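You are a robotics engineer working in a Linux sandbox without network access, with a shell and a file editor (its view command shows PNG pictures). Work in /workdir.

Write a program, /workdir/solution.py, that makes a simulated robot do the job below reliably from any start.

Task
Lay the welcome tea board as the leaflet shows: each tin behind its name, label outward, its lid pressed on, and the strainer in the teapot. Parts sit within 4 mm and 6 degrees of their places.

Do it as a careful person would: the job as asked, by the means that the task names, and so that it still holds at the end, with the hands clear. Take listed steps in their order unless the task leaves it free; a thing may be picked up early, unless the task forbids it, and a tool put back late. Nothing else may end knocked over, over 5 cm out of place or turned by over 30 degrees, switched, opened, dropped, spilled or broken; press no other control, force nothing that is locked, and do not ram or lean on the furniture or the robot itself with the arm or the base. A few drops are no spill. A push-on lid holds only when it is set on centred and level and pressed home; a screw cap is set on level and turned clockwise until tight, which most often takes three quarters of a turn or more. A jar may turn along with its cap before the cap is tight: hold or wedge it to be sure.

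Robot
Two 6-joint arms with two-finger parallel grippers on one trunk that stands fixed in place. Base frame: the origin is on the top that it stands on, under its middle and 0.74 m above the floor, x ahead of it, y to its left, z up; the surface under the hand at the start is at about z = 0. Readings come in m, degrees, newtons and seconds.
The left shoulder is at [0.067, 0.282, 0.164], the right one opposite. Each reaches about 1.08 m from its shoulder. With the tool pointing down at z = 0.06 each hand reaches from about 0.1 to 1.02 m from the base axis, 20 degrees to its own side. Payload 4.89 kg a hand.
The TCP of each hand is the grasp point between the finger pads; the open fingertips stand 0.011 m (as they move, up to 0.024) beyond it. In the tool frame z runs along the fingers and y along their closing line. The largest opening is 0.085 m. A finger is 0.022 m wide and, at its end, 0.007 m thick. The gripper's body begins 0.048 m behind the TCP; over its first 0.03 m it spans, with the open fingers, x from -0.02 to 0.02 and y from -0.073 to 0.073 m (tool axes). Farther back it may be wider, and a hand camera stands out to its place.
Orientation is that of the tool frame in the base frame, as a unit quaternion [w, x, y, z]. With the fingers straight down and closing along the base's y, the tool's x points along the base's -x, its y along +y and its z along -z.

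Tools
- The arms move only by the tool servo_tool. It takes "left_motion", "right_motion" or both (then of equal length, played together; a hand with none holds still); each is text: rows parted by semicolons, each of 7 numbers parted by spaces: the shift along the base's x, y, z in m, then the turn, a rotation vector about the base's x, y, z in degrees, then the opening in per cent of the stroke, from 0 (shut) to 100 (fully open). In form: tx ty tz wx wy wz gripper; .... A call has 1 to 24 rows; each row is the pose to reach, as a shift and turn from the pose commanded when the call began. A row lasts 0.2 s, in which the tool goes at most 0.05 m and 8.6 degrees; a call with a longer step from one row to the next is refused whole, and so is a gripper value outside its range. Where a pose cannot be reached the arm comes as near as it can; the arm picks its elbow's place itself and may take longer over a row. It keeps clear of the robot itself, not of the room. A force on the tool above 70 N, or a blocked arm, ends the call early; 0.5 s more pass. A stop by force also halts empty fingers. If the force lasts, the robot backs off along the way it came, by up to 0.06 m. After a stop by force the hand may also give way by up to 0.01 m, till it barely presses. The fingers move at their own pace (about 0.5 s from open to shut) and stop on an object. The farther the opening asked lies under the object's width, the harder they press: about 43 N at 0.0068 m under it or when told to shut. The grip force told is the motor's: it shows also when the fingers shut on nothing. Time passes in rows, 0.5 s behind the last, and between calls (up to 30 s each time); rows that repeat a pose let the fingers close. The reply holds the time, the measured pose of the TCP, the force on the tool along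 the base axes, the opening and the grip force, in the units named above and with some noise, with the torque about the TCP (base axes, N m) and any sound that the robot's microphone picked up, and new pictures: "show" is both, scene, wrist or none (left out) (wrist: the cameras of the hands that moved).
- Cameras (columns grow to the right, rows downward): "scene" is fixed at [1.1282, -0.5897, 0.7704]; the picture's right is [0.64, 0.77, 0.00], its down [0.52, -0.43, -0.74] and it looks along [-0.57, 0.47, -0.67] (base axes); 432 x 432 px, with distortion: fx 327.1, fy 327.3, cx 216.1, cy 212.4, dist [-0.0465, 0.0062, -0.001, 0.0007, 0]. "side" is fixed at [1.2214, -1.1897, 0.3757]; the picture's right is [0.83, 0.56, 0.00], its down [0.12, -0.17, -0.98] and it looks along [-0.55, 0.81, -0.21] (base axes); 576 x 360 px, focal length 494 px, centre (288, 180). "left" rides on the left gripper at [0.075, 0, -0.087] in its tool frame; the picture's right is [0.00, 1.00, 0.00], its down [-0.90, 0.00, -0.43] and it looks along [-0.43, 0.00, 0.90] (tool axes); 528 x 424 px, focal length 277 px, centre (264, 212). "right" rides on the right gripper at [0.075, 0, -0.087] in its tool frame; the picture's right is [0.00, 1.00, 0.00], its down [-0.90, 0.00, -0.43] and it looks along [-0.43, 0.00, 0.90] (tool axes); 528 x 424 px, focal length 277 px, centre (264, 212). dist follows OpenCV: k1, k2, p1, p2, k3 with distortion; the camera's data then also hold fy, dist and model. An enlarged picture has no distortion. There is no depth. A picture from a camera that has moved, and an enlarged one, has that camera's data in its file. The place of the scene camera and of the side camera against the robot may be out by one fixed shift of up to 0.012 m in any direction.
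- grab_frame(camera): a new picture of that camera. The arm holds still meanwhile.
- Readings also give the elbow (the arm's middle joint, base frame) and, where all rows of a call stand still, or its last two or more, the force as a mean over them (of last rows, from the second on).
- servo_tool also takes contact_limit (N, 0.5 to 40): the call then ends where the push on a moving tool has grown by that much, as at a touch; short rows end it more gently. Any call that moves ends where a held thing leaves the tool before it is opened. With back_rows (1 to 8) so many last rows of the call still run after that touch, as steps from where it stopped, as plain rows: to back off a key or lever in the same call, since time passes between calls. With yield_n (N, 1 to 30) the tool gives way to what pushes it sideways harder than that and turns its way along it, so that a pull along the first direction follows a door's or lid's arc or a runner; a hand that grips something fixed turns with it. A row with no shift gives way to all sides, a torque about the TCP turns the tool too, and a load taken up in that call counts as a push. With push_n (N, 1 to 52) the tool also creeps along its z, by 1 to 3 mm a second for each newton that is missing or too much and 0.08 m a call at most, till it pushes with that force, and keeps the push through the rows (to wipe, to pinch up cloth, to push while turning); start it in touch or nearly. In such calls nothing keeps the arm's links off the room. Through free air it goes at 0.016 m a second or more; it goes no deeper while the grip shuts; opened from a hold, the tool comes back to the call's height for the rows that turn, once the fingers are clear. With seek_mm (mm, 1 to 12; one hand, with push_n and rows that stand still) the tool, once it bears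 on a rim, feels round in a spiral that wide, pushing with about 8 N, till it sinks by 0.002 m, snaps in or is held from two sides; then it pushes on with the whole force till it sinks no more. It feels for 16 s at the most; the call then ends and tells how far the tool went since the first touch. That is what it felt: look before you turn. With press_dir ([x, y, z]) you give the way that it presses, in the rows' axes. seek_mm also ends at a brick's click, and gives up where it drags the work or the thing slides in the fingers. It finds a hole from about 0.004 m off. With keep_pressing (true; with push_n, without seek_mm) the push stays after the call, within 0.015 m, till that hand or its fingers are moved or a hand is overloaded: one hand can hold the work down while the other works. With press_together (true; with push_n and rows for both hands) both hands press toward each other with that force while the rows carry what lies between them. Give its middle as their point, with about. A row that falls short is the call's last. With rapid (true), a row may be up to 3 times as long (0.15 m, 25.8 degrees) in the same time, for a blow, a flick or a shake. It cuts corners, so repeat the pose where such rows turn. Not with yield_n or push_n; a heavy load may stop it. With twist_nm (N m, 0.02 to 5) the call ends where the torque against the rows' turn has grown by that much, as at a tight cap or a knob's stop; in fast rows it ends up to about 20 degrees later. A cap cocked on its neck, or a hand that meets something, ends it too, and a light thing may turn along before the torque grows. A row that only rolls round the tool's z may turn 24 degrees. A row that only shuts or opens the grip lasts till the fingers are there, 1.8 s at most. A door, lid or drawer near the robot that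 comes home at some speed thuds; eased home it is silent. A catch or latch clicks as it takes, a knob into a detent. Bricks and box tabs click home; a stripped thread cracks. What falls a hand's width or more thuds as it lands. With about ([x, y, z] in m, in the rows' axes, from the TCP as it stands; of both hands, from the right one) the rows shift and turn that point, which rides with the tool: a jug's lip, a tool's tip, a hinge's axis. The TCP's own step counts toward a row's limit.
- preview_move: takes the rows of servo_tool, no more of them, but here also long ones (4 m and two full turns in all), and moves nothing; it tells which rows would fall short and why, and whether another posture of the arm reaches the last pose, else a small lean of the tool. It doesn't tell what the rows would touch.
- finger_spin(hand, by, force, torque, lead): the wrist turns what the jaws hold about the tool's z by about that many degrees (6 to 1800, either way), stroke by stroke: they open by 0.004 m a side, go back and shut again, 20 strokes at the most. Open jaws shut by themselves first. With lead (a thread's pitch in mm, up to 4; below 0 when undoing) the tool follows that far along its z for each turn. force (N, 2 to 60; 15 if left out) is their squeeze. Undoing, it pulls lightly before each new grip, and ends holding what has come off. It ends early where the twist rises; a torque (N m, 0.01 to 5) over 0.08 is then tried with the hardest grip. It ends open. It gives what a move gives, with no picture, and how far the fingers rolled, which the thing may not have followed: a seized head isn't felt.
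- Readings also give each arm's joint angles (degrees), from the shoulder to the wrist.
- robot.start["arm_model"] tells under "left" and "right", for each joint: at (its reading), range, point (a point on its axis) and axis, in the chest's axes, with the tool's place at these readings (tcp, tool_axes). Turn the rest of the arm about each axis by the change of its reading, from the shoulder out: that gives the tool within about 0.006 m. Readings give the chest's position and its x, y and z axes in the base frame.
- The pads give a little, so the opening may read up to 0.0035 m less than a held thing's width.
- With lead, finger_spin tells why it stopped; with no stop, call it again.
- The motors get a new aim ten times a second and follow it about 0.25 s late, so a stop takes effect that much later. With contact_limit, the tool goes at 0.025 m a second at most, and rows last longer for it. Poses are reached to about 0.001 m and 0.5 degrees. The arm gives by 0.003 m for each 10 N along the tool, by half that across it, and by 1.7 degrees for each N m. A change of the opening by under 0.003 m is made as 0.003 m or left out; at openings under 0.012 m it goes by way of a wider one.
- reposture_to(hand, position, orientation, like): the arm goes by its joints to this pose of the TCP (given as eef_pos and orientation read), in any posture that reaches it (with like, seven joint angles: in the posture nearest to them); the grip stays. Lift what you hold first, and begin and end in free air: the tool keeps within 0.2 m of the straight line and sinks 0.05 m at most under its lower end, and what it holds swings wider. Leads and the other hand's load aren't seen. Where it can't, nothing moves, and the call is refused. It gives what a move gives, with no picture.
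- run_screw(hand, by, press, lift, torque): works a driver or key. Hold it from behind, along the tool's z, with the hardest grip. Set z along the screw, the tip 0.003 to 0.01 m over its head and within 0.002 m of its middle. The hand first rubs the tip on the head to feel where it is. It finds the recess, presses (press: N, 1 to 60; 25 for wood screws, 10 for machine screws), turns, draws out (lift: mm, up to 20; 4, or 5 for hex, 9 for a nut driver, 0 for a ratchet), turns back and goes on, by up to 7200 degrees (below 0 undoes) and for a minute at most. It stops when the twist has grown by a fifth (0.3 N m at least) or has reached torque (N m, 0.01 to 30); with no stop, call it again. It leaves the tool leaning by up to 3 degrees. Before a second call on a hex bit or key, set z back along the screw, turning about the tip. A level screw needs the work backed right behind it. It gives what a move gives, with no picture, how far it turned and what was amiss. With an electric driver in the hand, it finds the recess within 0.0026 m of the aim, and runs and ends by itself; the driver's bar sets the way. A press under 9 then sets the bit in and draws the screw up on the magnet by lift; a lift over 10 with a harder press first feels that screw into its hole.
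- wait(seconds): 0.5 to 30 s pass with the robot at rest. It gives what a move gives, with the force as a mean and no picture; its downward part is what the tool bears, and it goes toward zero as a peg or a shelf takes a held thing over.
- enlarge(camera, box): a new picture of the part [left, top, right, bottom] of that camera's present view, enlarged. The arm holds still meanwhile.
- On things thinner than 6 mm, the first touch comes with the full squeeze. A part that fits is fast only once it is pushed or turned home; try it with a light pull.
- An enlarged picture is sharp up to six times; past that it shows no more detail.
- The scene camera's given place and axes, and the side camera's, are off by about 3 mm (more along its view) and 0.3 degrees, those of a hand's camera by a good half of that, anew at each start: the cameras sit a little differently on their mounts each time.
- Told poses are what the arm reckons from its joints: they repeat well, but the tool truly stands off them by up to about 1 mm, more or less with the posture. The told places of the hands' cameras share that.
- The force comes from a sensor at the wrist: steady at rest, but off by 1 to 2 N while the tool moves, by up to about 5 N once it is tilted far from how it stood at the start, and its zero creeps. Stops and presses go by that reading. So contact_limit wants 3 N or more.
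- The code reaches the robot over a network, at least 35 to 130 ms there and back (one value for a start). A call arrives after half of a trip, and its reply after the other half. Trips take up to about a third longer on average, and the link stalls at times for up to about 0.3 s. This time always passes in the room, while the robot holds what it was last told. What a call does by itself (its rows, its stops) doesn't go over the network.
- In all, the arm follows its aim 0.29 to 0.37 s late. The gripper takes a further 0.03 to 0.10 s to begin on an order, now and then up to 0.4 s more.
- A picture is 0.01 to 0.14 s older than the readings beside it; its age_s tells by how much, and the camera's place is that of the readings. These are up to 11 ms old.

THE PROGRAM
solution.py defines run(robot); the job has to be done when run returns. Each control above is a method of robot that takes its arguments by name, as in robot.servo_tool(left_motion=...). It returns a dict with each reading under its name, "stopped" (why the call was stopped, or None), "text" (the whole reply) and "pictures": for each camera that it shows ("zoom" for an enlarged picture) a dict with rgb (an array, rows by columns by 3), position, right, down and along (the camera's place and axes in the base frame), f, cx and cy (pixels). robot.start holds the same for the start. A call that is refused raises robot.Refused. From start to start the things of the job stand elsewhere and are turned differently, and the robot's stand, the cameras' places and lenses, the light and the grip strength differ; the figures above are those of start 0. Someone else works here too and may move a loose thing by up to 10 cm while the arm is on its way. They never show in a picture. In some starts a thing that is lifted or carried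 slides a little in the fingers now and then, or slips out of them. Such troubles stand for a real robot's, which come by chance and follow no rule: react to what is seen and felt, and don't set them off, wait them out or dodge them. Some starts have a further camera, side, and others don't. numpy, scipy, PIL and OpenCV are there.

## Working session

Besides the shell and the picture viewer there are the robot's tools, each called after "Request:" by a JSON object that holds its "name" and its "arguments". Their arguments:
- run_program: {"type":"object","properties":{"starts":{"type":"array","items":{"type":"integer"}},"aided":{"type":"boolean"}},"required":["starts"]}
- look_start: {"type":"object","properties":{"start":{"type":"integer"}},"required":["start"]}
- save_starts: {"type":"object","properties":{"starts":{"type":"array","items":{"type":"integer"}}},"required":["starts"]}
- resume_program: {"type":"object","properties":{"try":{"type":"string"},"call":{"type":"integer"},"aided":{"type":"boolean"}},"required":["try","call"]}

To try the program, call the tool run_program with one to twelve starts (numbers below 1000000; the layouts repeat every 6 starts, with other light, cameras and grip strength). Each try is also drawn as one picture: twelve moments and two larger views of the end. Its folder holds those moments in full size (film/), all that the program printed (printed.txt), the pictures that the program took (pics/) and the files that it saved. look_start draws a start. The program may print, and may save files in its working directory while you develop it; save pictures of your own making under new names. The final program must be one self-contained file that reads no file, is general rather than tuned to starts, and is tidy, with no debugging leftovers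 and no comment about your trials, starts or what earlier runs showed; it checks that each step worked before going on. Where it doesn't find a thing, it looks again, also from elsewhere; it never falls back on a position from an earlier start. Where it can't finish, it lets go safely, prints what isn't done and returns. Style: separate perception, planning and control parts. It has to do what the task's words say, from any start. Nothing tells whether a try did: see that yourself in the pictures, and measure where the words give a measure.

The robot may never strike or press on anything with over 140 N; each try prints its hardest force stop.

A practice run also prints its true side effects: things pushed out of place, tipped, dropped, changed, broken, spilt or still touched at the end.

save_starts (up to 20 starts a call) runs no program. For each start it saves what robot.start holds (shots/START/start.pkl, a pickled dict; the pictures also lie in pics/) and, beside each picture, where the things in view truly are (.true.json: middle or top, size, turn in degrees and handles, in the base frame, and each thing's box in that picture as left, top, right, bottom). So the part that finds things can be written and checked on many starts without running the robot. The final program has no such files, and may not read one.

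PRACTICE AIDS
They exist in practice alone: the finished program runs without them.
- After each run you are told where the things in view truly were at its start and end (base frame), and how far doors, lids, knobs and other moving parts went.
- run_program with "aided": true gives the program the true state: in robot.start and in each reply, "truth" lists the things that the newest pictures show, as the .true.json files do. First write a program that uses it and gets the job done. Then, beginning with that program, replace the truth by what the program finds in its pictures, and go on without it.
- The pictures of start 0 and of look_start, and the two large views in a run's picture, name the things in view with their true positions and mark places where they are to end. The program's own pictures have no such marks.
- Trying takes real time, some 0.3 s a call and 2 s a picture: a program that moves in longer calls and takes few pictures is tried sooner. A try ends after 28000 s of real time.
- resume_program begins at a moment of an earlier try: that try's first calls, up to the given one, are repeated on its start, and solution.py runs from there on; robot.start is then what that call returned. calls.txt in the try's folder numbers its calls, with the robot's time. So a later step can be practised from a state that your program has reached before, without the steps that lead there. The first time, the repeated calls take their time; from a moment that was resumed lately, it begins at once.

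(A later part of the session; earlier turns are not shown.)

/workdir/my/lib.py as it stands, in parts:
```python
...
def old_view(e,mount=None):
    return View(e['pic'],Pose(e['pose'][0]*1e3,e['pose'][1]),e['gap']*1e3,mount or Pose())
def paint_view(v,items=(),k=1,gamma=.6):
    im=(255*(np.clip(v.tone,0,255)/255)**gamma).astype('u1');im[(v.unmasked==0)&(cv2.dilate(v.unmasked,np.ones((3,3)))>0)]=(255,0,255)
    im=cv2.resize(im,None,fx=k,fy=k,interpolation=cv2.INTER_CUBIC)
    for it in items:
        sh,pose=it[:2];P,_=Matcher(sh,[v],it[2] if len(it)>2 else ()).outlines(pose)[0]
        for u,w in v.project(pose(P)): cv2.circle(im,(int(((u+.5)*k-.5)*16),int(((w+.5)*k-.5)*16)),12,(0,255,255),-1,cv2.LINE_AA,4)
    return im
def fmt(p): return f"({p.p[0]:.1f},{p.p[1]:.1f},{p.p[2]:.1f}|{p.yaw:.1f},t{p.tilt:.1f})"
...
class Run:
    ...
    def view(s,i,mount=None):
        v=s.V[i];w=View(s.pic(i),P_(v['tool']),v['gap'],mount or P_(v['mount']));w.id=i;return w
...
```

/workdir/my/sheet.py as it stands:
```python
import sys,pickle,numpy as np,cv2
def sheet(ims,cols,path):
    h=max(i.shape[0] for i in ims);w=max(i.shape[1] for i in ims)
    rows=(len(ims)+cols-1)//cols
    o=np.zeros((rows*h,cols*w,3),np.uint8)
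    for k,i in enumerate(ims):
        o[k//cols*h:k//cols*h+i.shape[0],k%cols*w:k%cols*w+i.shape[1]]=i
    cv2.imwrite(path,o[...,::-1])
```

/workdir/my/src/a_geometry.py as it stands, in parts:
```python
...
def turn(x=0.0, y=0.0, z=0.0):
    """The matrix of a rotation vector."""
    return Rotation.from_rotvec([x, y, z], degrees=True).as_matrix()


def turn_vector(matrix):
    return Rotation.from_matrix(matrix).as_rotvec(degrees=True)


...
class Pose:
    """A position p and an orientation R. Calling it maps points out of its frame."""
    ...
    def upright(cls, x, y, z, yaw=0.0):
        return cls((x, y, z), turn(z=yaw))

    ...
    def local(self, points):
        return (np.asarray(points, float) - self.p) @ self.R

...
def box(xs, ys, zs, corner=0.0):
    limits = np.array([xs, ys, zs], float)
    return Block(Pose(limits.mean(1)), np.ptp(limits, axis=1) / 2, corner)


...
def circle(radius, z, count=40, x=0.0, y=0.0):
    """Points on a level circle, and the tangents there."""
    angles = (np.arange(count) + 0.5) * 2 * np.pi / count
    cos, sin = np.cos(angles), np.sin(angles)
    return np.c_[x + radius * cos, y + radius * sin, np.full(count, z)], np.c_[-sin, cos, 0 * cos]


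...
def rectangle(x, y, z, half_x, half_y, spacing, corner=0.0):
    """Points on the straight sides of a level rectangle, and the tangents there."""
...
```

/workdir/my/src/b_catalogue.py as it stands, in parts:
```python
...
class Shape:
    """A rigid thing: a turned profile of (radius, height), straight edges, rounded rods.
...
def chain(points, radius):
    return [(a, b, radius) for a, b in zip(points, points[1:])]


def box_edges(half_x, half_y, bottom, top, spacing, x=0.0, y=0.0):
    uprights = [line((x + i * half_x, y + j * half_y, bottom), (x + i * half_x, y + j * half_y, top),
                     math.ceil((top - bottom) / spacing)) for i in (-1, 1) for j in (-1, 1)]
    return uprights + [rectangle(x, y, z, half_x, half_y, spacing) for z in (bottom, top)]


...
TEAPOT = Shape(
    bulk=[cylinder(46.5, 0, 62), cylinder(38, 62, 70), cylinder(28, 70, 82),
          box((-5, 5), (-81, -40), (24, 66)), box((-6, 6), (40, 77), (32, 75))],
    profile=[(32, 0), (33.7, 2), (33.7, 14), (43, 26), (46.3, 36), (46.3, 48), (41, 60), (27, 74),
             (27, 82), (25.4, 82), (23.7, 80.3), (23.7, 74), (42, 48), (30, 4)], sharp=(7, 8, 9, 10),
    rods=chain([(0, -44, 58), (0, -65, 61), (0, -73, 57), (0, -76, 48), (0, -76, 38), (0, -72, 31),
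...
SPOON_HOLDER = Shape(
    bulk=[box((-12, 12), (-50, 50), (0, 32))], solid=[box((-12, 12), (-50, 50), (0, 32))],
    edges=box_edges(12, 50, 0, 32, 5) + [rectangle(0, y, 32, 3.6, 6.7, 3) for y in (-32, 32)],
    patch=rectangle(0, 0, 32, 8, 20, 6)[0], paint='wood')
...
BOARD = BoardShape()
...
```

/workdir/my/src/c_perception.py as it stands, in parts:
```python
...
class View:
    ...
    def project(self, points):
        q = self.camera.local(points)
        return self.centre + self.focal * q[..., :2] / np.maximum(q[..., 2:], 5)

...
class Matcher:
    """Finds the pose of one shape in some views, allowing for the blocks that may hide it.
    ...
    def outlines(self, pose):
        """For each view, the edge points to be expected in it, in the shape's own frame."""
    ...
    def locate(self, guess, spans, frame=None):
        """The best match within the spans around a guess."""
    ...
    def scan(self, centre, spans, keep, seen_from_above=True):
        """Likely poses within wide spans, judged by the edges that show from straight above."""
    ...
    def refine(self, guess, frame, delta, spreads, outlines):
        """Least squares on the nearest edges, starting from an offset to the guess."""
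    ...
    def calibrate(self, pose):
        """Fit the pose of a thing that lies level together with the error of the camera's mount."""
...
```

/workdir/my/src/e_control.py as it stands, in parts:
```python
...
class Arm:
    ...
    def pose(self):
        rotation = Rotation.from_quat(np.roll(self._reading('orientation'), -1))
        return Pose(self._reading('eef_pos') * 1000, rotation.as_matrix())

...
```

View /workdir/my/z.png

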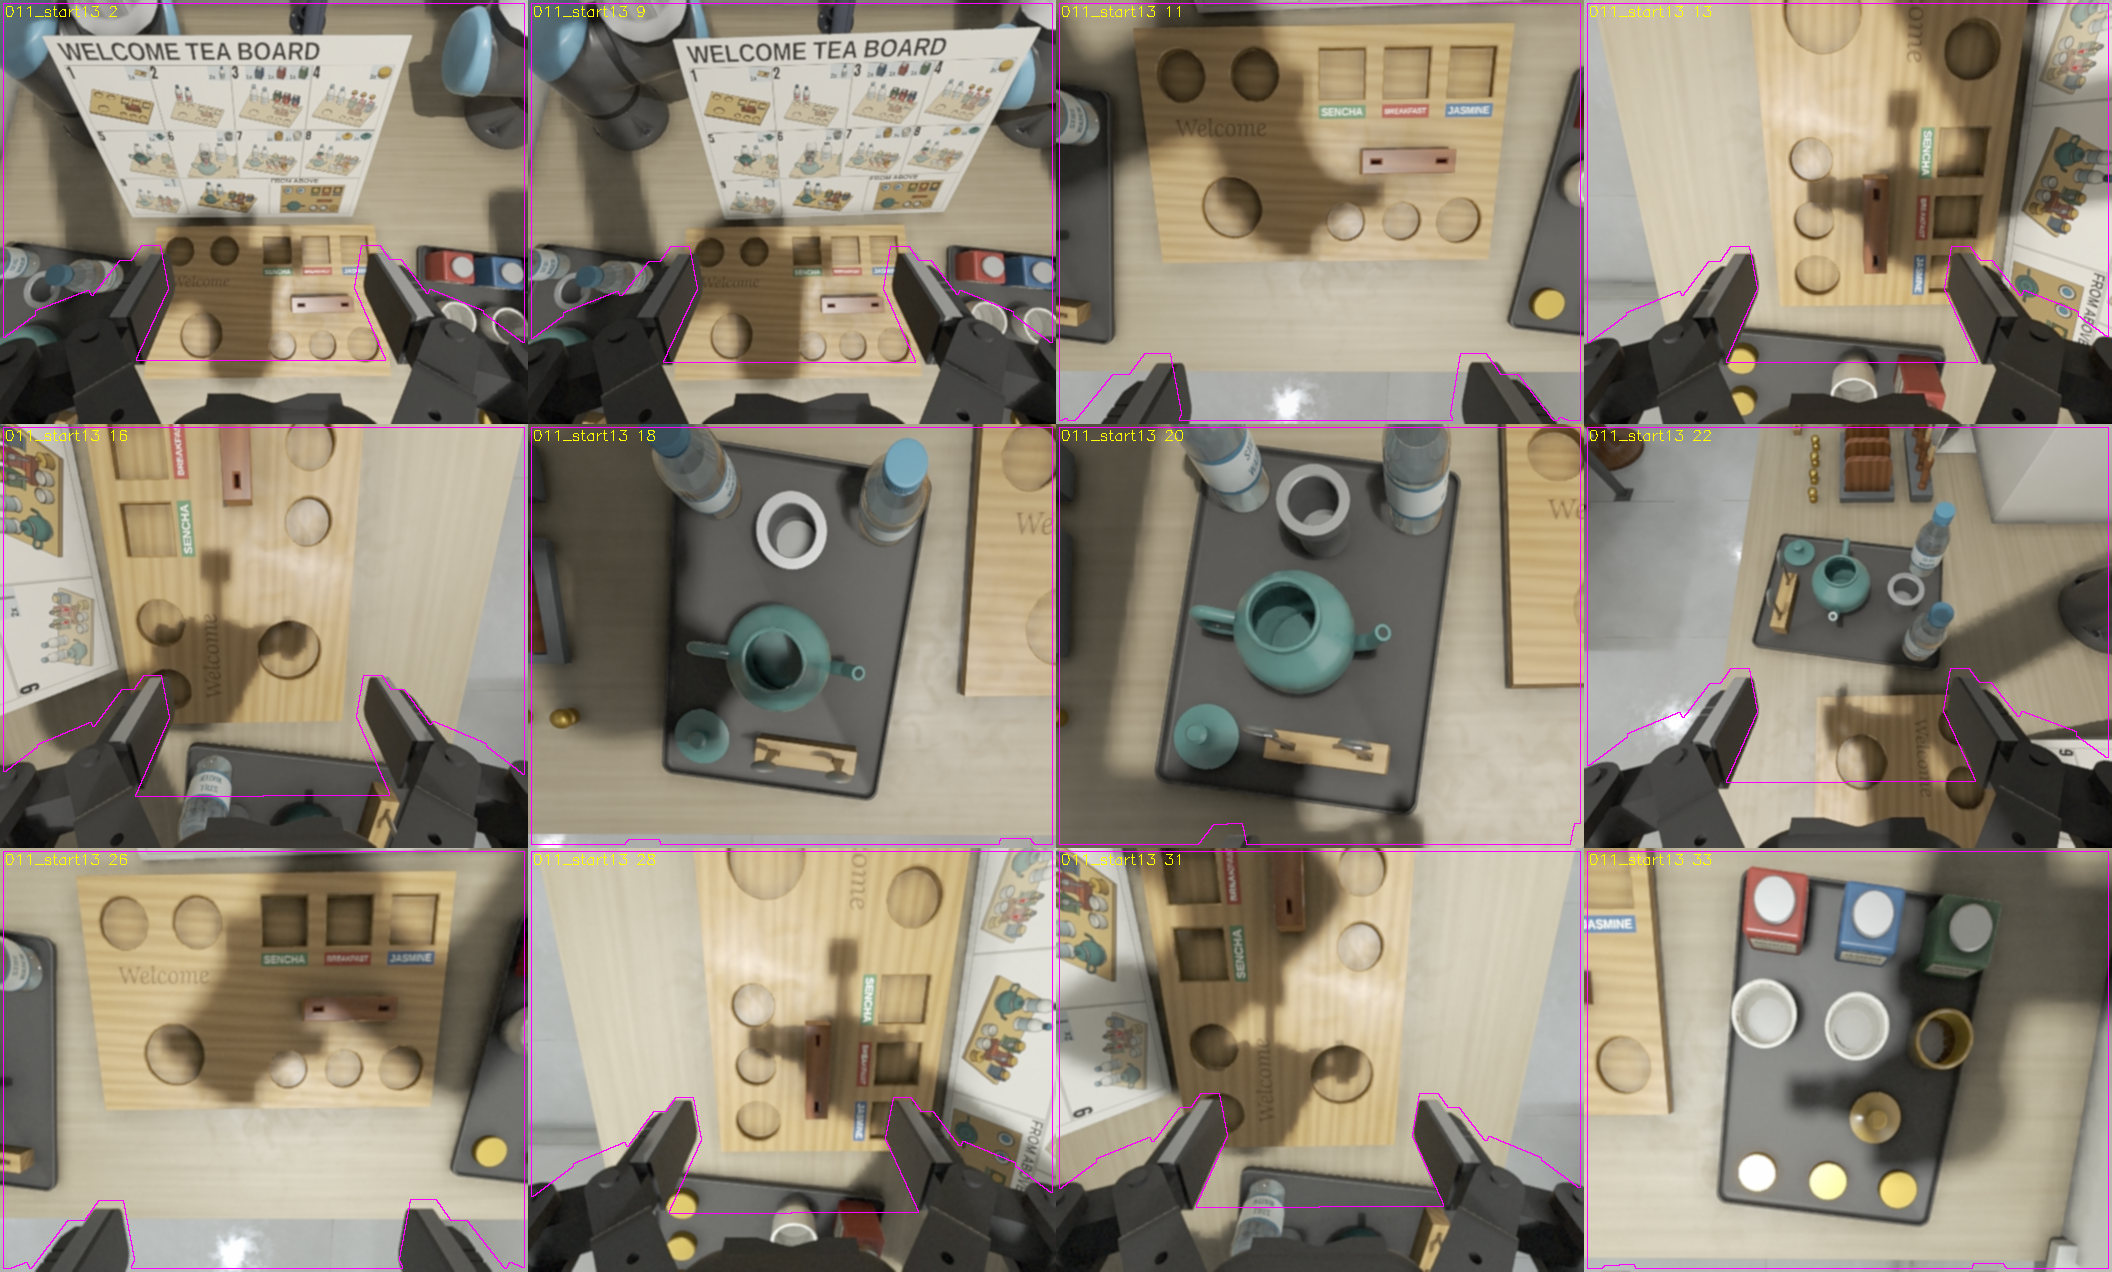

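```bash
cd /workdir/my && cat > t3.py <<'E'
from lib import *
from scipy.optimize import minimize
r=Run('011')
def calib(ids):
    V=[r.view(i) for i in ids];t=time.time()
    M=Matcher(BOARD,V[:1]);c=M.scan(Pose((470,-50,0)),(130,200,0,0,0,30),3);ms=[M.locate(g,(6,6,0,0,0,2)) for g in c]
    print([(fmt(m.pose),round(m.support,2),round(m.paint,2)) for m in ms],round(time.time()-t,1))
    m,c=Matcher(BOARD,V).calibrate(max(ms,key=lambda m:m.support).pose);print(fmt(m.pose),m.support,c.p,turn_vector(c.R),round(time.time()-t,1));return c
mr=calib([11,13,16]);ml=calib([26,28,31])
def tray(hx,hy,z): return Shape(bulk=[box((-hx,hx),(-hy,hy),(0,z))],edges=[rectangle(0,0,z,hx,hy,10,15)])
for V,g in (([r.view(i,mr) for i in (18,20,22)],Pose.upright(492,-452,0,-8)),([r.view(i,ml) for i in (33,26,28)],Pose.upright(497,302,0,-7))):
    res=[]
    for hx in range(145,166,3):
        for hy in range(98,114,3):
            m=Matcher(tray(hx,hy,12),V).locate(g,(14,14,0,0,0,2));res.append((round(m.support,2),hx,hy,fmt(m.pose)))
    print(sorted(res)[-4:])
L=pickle.load(open('/workdir/runs/007_start3/e5.pkl','rb'))
M={'right':Pose((-.08,2.67,.59)),'left':Pose((1.6,1.2,-.4))}
def face(v,pose,k):
    Y,Z=np.meshgrid(np.arange(-30,30,.25),np.arange(75,-5,-.25));uv=v.project((pose@Pose(R=turn(z=90*k)))(np.dstack([24+0*Y,Y,Z])))
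    return cv2.remap(v.tone,uv.astype('f4'),None,cv2.INTER_LINEAR).astype('u1')
ims=[]
for e in L:
    if e['tag']=='breakfast tea tin':
        v=old_view(e,M['left']);p=Pose.upright(415.6,197.4,6,2.2);d=p.local(v.camera.p);k=round(math.degrees(math.atan2(d[1],d[0]))/90);ims.append(face(v,p,k));print(k,d)
ims.append(face(r.view(33,ml),Pose.upright(385,312,6,-7),0))
cv2.imwrite('z.png',np.hstack(ims)[...,::-1])
E
python3 t3.py
```

```text
[('(426.2,-74.3,-0.0|0.8,t0.0)', 0.67, 0.98), ('(425.1,-6.4,-0.0|0.8,t0.0)', 0.29, 0.74), ('(427.3,-144.1,-0.0|0.9,t0.0)', 0.29, 0.74)] 0.7
(425.6,-76.1,-0.0|0.8,t0.0) 0.6856465548668558 [-1.83  0.99 -1.74] [ 0.05 -0.03  0.  ] 0.8
[('(424.4,-78.6,-0.0|0.5,t0.0)', 0.6, 0.95), ('(425.6,-147.8,-0.0|0.7,t0.0)', 0.26, 0.64), ('(424.0,-8.5,-0.0|0.6,t0.0)', 0.25, 0.74)] 0.8
(423.9,-78.3,-0.0|0.5,t0.0) 0.628877794278756 [ 0.46  0.75 -1.97] [ 0.04 -0.05 -0.02] 0.9
[(0.5, 163, 113, '(489.3,-452.0,-0.0|-8.1,t0.0)'), (0.51, 151, 113, '(501.2,-453.7,-0.0|-8.1,t0.0)'), (0.53, 154, 110, '(498.9,-445.4,0.0|-8.1,t0.0)'), (0.54, 154, 113, '(497.9,-453.2,-0.0|-8.2,t0.0)')]
[(0.5, 151, 110, '(495.4,292.2,0.0|-6.7,t0.0)'), (0.5, 154, 110, '(499.8,291.6,0.0|-6.7,t0.0)'), (0.5, 154, 113, '(500.2,294.4,0.0|-6.8,t0.0)'), (0.51, 151, 113, '(495.8,295.2,0.0|-6.7,t0.0)')]
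0 [119.4   79.58 339.41]
-1 [ 79.63 -92.07 288.04]
0 [229.8  -51.79 272.38]
0 [289.13  72.15 265.86]
```

View /workdir/my/z.png

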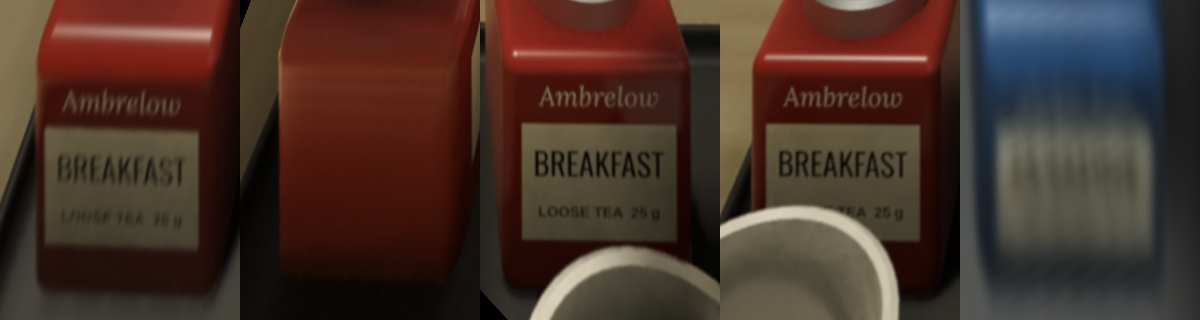

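```bash
cd /workdir/my && cat > t4.py <<'E'
from lib import *
from scipy.optimize import least_squares
r=Run('011');mr=Pose((-1.83,.99,-1.74),turn(.05,-.03,0));ml=Pose((.46,.75,-1.97),turn(.04,-.05,-.02))
def tray(hx,hy,z): return Shape(bulk=[box((-hx,hx),(-hy,hy),(0,z))],edges=[rectangle(0,0,z,hx,hy,10,15)])
def ortho(v,pose,z,hx,hy,k):
    X,Y=np.meshgrid(np.arange(-hx,hx,1/k),np.arange(-hy,hy,1/k),indexing='ij');uv=v.project(pose(np.dstack([X,Y,z+0*X])))
    im=(255*(cv2.remap(v.tone,uv.astype('f4'),None,cv2.INTER_CUBIC).clip(0,255)/255)**.6).astype('u1')
    for x in range(-hx,hx,10):
        for y in range(-hy,hy,10): cv2.circle(im,(int((y+hy)*k),int((x+hx)*k)),1 if x%50 or y%50 else 2,(255,0,255),-1)
    return im
V=[r.view(i,mr) for i in (18,20,22)];g=Pose.upright(494,-451,0,-8.1)
for z in (4,8,12,16,20):
  res=[]
  for hx in np.arange(156,168,1.):
    for hy in np.arange(110,122,1.):
        s=tray(hx,hy,z);M=Matcher(s,V);o=M.outlines(g) if not res else o
        o=M.outlines(g);m=M.refine(g,Pose(g.p),np.zeros(6),np.array((4,4,0,0,0,1.)),o);res.append((round(m.support,2),hx,hy,fmt(m.pose)))
  print(z,sorted(res)[-2:])
cv2.imwrite('z.png',np.hstack([ortho(V[0],g,14,180,130,2),ortho(r.view(33,ml),Pose.upright(496,295,0,-6.8),14,180,130,2)])[...,::-1])
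# shape refits
L=pickle.load(open('/workdir/runs/007_start3/e5.pkl','rb'));L9=pickle.load(open('/workdir/runs/009_start3/e7.pkl','rb'))
MM={'right':Pose((-.08,2.67,.59)),'left':Pose((1.6,1.2,-.4))}
print(sorted({e['tag'] for e in L}))
def climb(make,x,V,g,spread,steps=(1,.5,.25)):
    x=np.array(x,float)
    def f(x):
        M=Matcher(make(*x),V);m=M.refine(g,Pose(g.p),np.zeros(6),np.array(spread,float),M.outlines(g));return m.support,m.pose
    best,g=f(x);print('start',round(best,3),fmt(g))
    for st in steps:
        for rep in range(3):
            ch=0
            for i in range(len(x)):
                for s in (st,-st):
                    y=x.copy();y[i]+=s;v,p=f(y)
                    if v>best+.001: best,x,g,ch=v,y,p,1;break
            if not ch: break
    print(round(best,3),x,fmt(g));return make(*x),g
def views(tag,i9): return [old_view(e,MM[e['hand']]) for e in L if e['tag']==tag]+[old_view(L9[i9],MM[L9[i9]['hand']])]
def pot(r1,z1,r2,z2,r3,z3,rc,zc,ro,ri,zi,top,hx,hz,sx,sz):
    return Shape(bulk=TEAPOT.bulk,profile=[(32,0),(33.7,2),(33.7,14),(43,26),(r1,z1),(r2,z2),(r3,z3),(rc,zc),(rc,top),(ro,top),(ri,zi),(ri,74),(42,48),(30,4)],sharp=(7,8,9,10),
     rods=chain([(0,-44,58+hz),(0,-65+hx,61+hz),(0,-73+hx,57+hz),(0,-76+hx,48),(0,-76+hx,38),(0,-72+hx,31),(0,-64,29.5),(0,-46,29.5)],4.6)+chain([(0,47,39+sz),(0,62+sx,48+sz),(0,70.5+sx,72.5+sz)],5.4))
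V=views('teapot',3);s,p=climb(pot,[46.3,36,46.3,48,41,60,27,74,25.4,23.7,80.3,82,0,0,0,0],V,Pose.upright(515,-446.5,6,2),(3,3,0,0,0,2));ims=[paint_view(v,[(s,p)]) for v in V[1:]]
def blk(hx,hy,h,sy,a,b): return Shape(bulk=SPOON_HOLDER.bulk,solid=[box((-hx,hx),(-hy,hy),(0,h))],edges=box_edges(hx,hy,0,h,5)+[rectangle(0,y,h,a,b,3) for y in(-sy,sy)])
V=views('sugar spoon',13);s,p=climb(blk,[12,49,32,32,3.6,6.7],V,Pose.upright(603,-408.5,6,2),(3,3,0,0,0,2));ims+=[paint_view(v,[(s,p)]) for v in V[-4:]]
sheet(ims,4,'za.png')
E
python3 t4.py
```

```text
4 [(0.59, np.float64(158.0), np.float64(117.0), '(496.8,-451.9,0.0|-8.1,t0.0)'), (0.59, np.float64(158.0), np.float64(118.0), '(496.7,-452.5,0.0|-8.1,t0.0)')]
8 [(0.59, np.float64(158.0), np.float64(116.0), '(495.5,-450.8,0.0|-8.1,t0.0)'), (0.59, np.float64(158.0), np.float64(117.0), '(495.2,-451.6,0.0|-8.1,t0.0)')]
12 [(0.58, np.float64(157.0), np.float64(115.0), '(495.6,-450.4,0.0|-8.2,t0.0)'), (0.6, np.float64(156.0), np.float64(116.0), '(496.6,-450.6,-0.0|-7.9,t0.0)')]
16 [(0.48, np.float64(160.0), np.float64(115.0), '(490.9,-449.3,-0.0|-8.0,t0.0)'), (0.48, np.float64(161.0), np.float64(115.0), '(490.1,-449.2,-0.0|-8.1,t0.0)')]
20 [(0.44, np.float64(157.0), np.float64(110.0), '(492.8,-450.2,0.0|-8.1,t0.0)'), (0.44, np.float64(157.0), np.float64(113.0), '(492.9,-449.0,-0.0|-8.2,t0.0)')]
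['board', 'boardz', 'breakfast tea tin', 'rest', 'small water bottle', 'sugar jar', 'sugar jar lid', 'sugar spoon', 'tea cup', 'tea strainer', 'teapot', 'teapot lid', 'tin lid', 'trayL', 'trayR']
start 0.404 (514.7,-446.9,6.0|2.2,t0.0)
0.526 [47.05 32.5  46.55 51.   42.5  60.5  27.   74.5  26.9  23.7  81.8  82.    0.    0.    1.    0.  ] (514.6,-446.6,6.0|2.3,t0.0)
start 0.484 (603.3,-408.4,6.0|2.0,t0.0)
0.547 [12.   49.75 31.25 32.25  3.35  6.7 ] (603.4,-408.4,6.0|2.0,t0.0)
```

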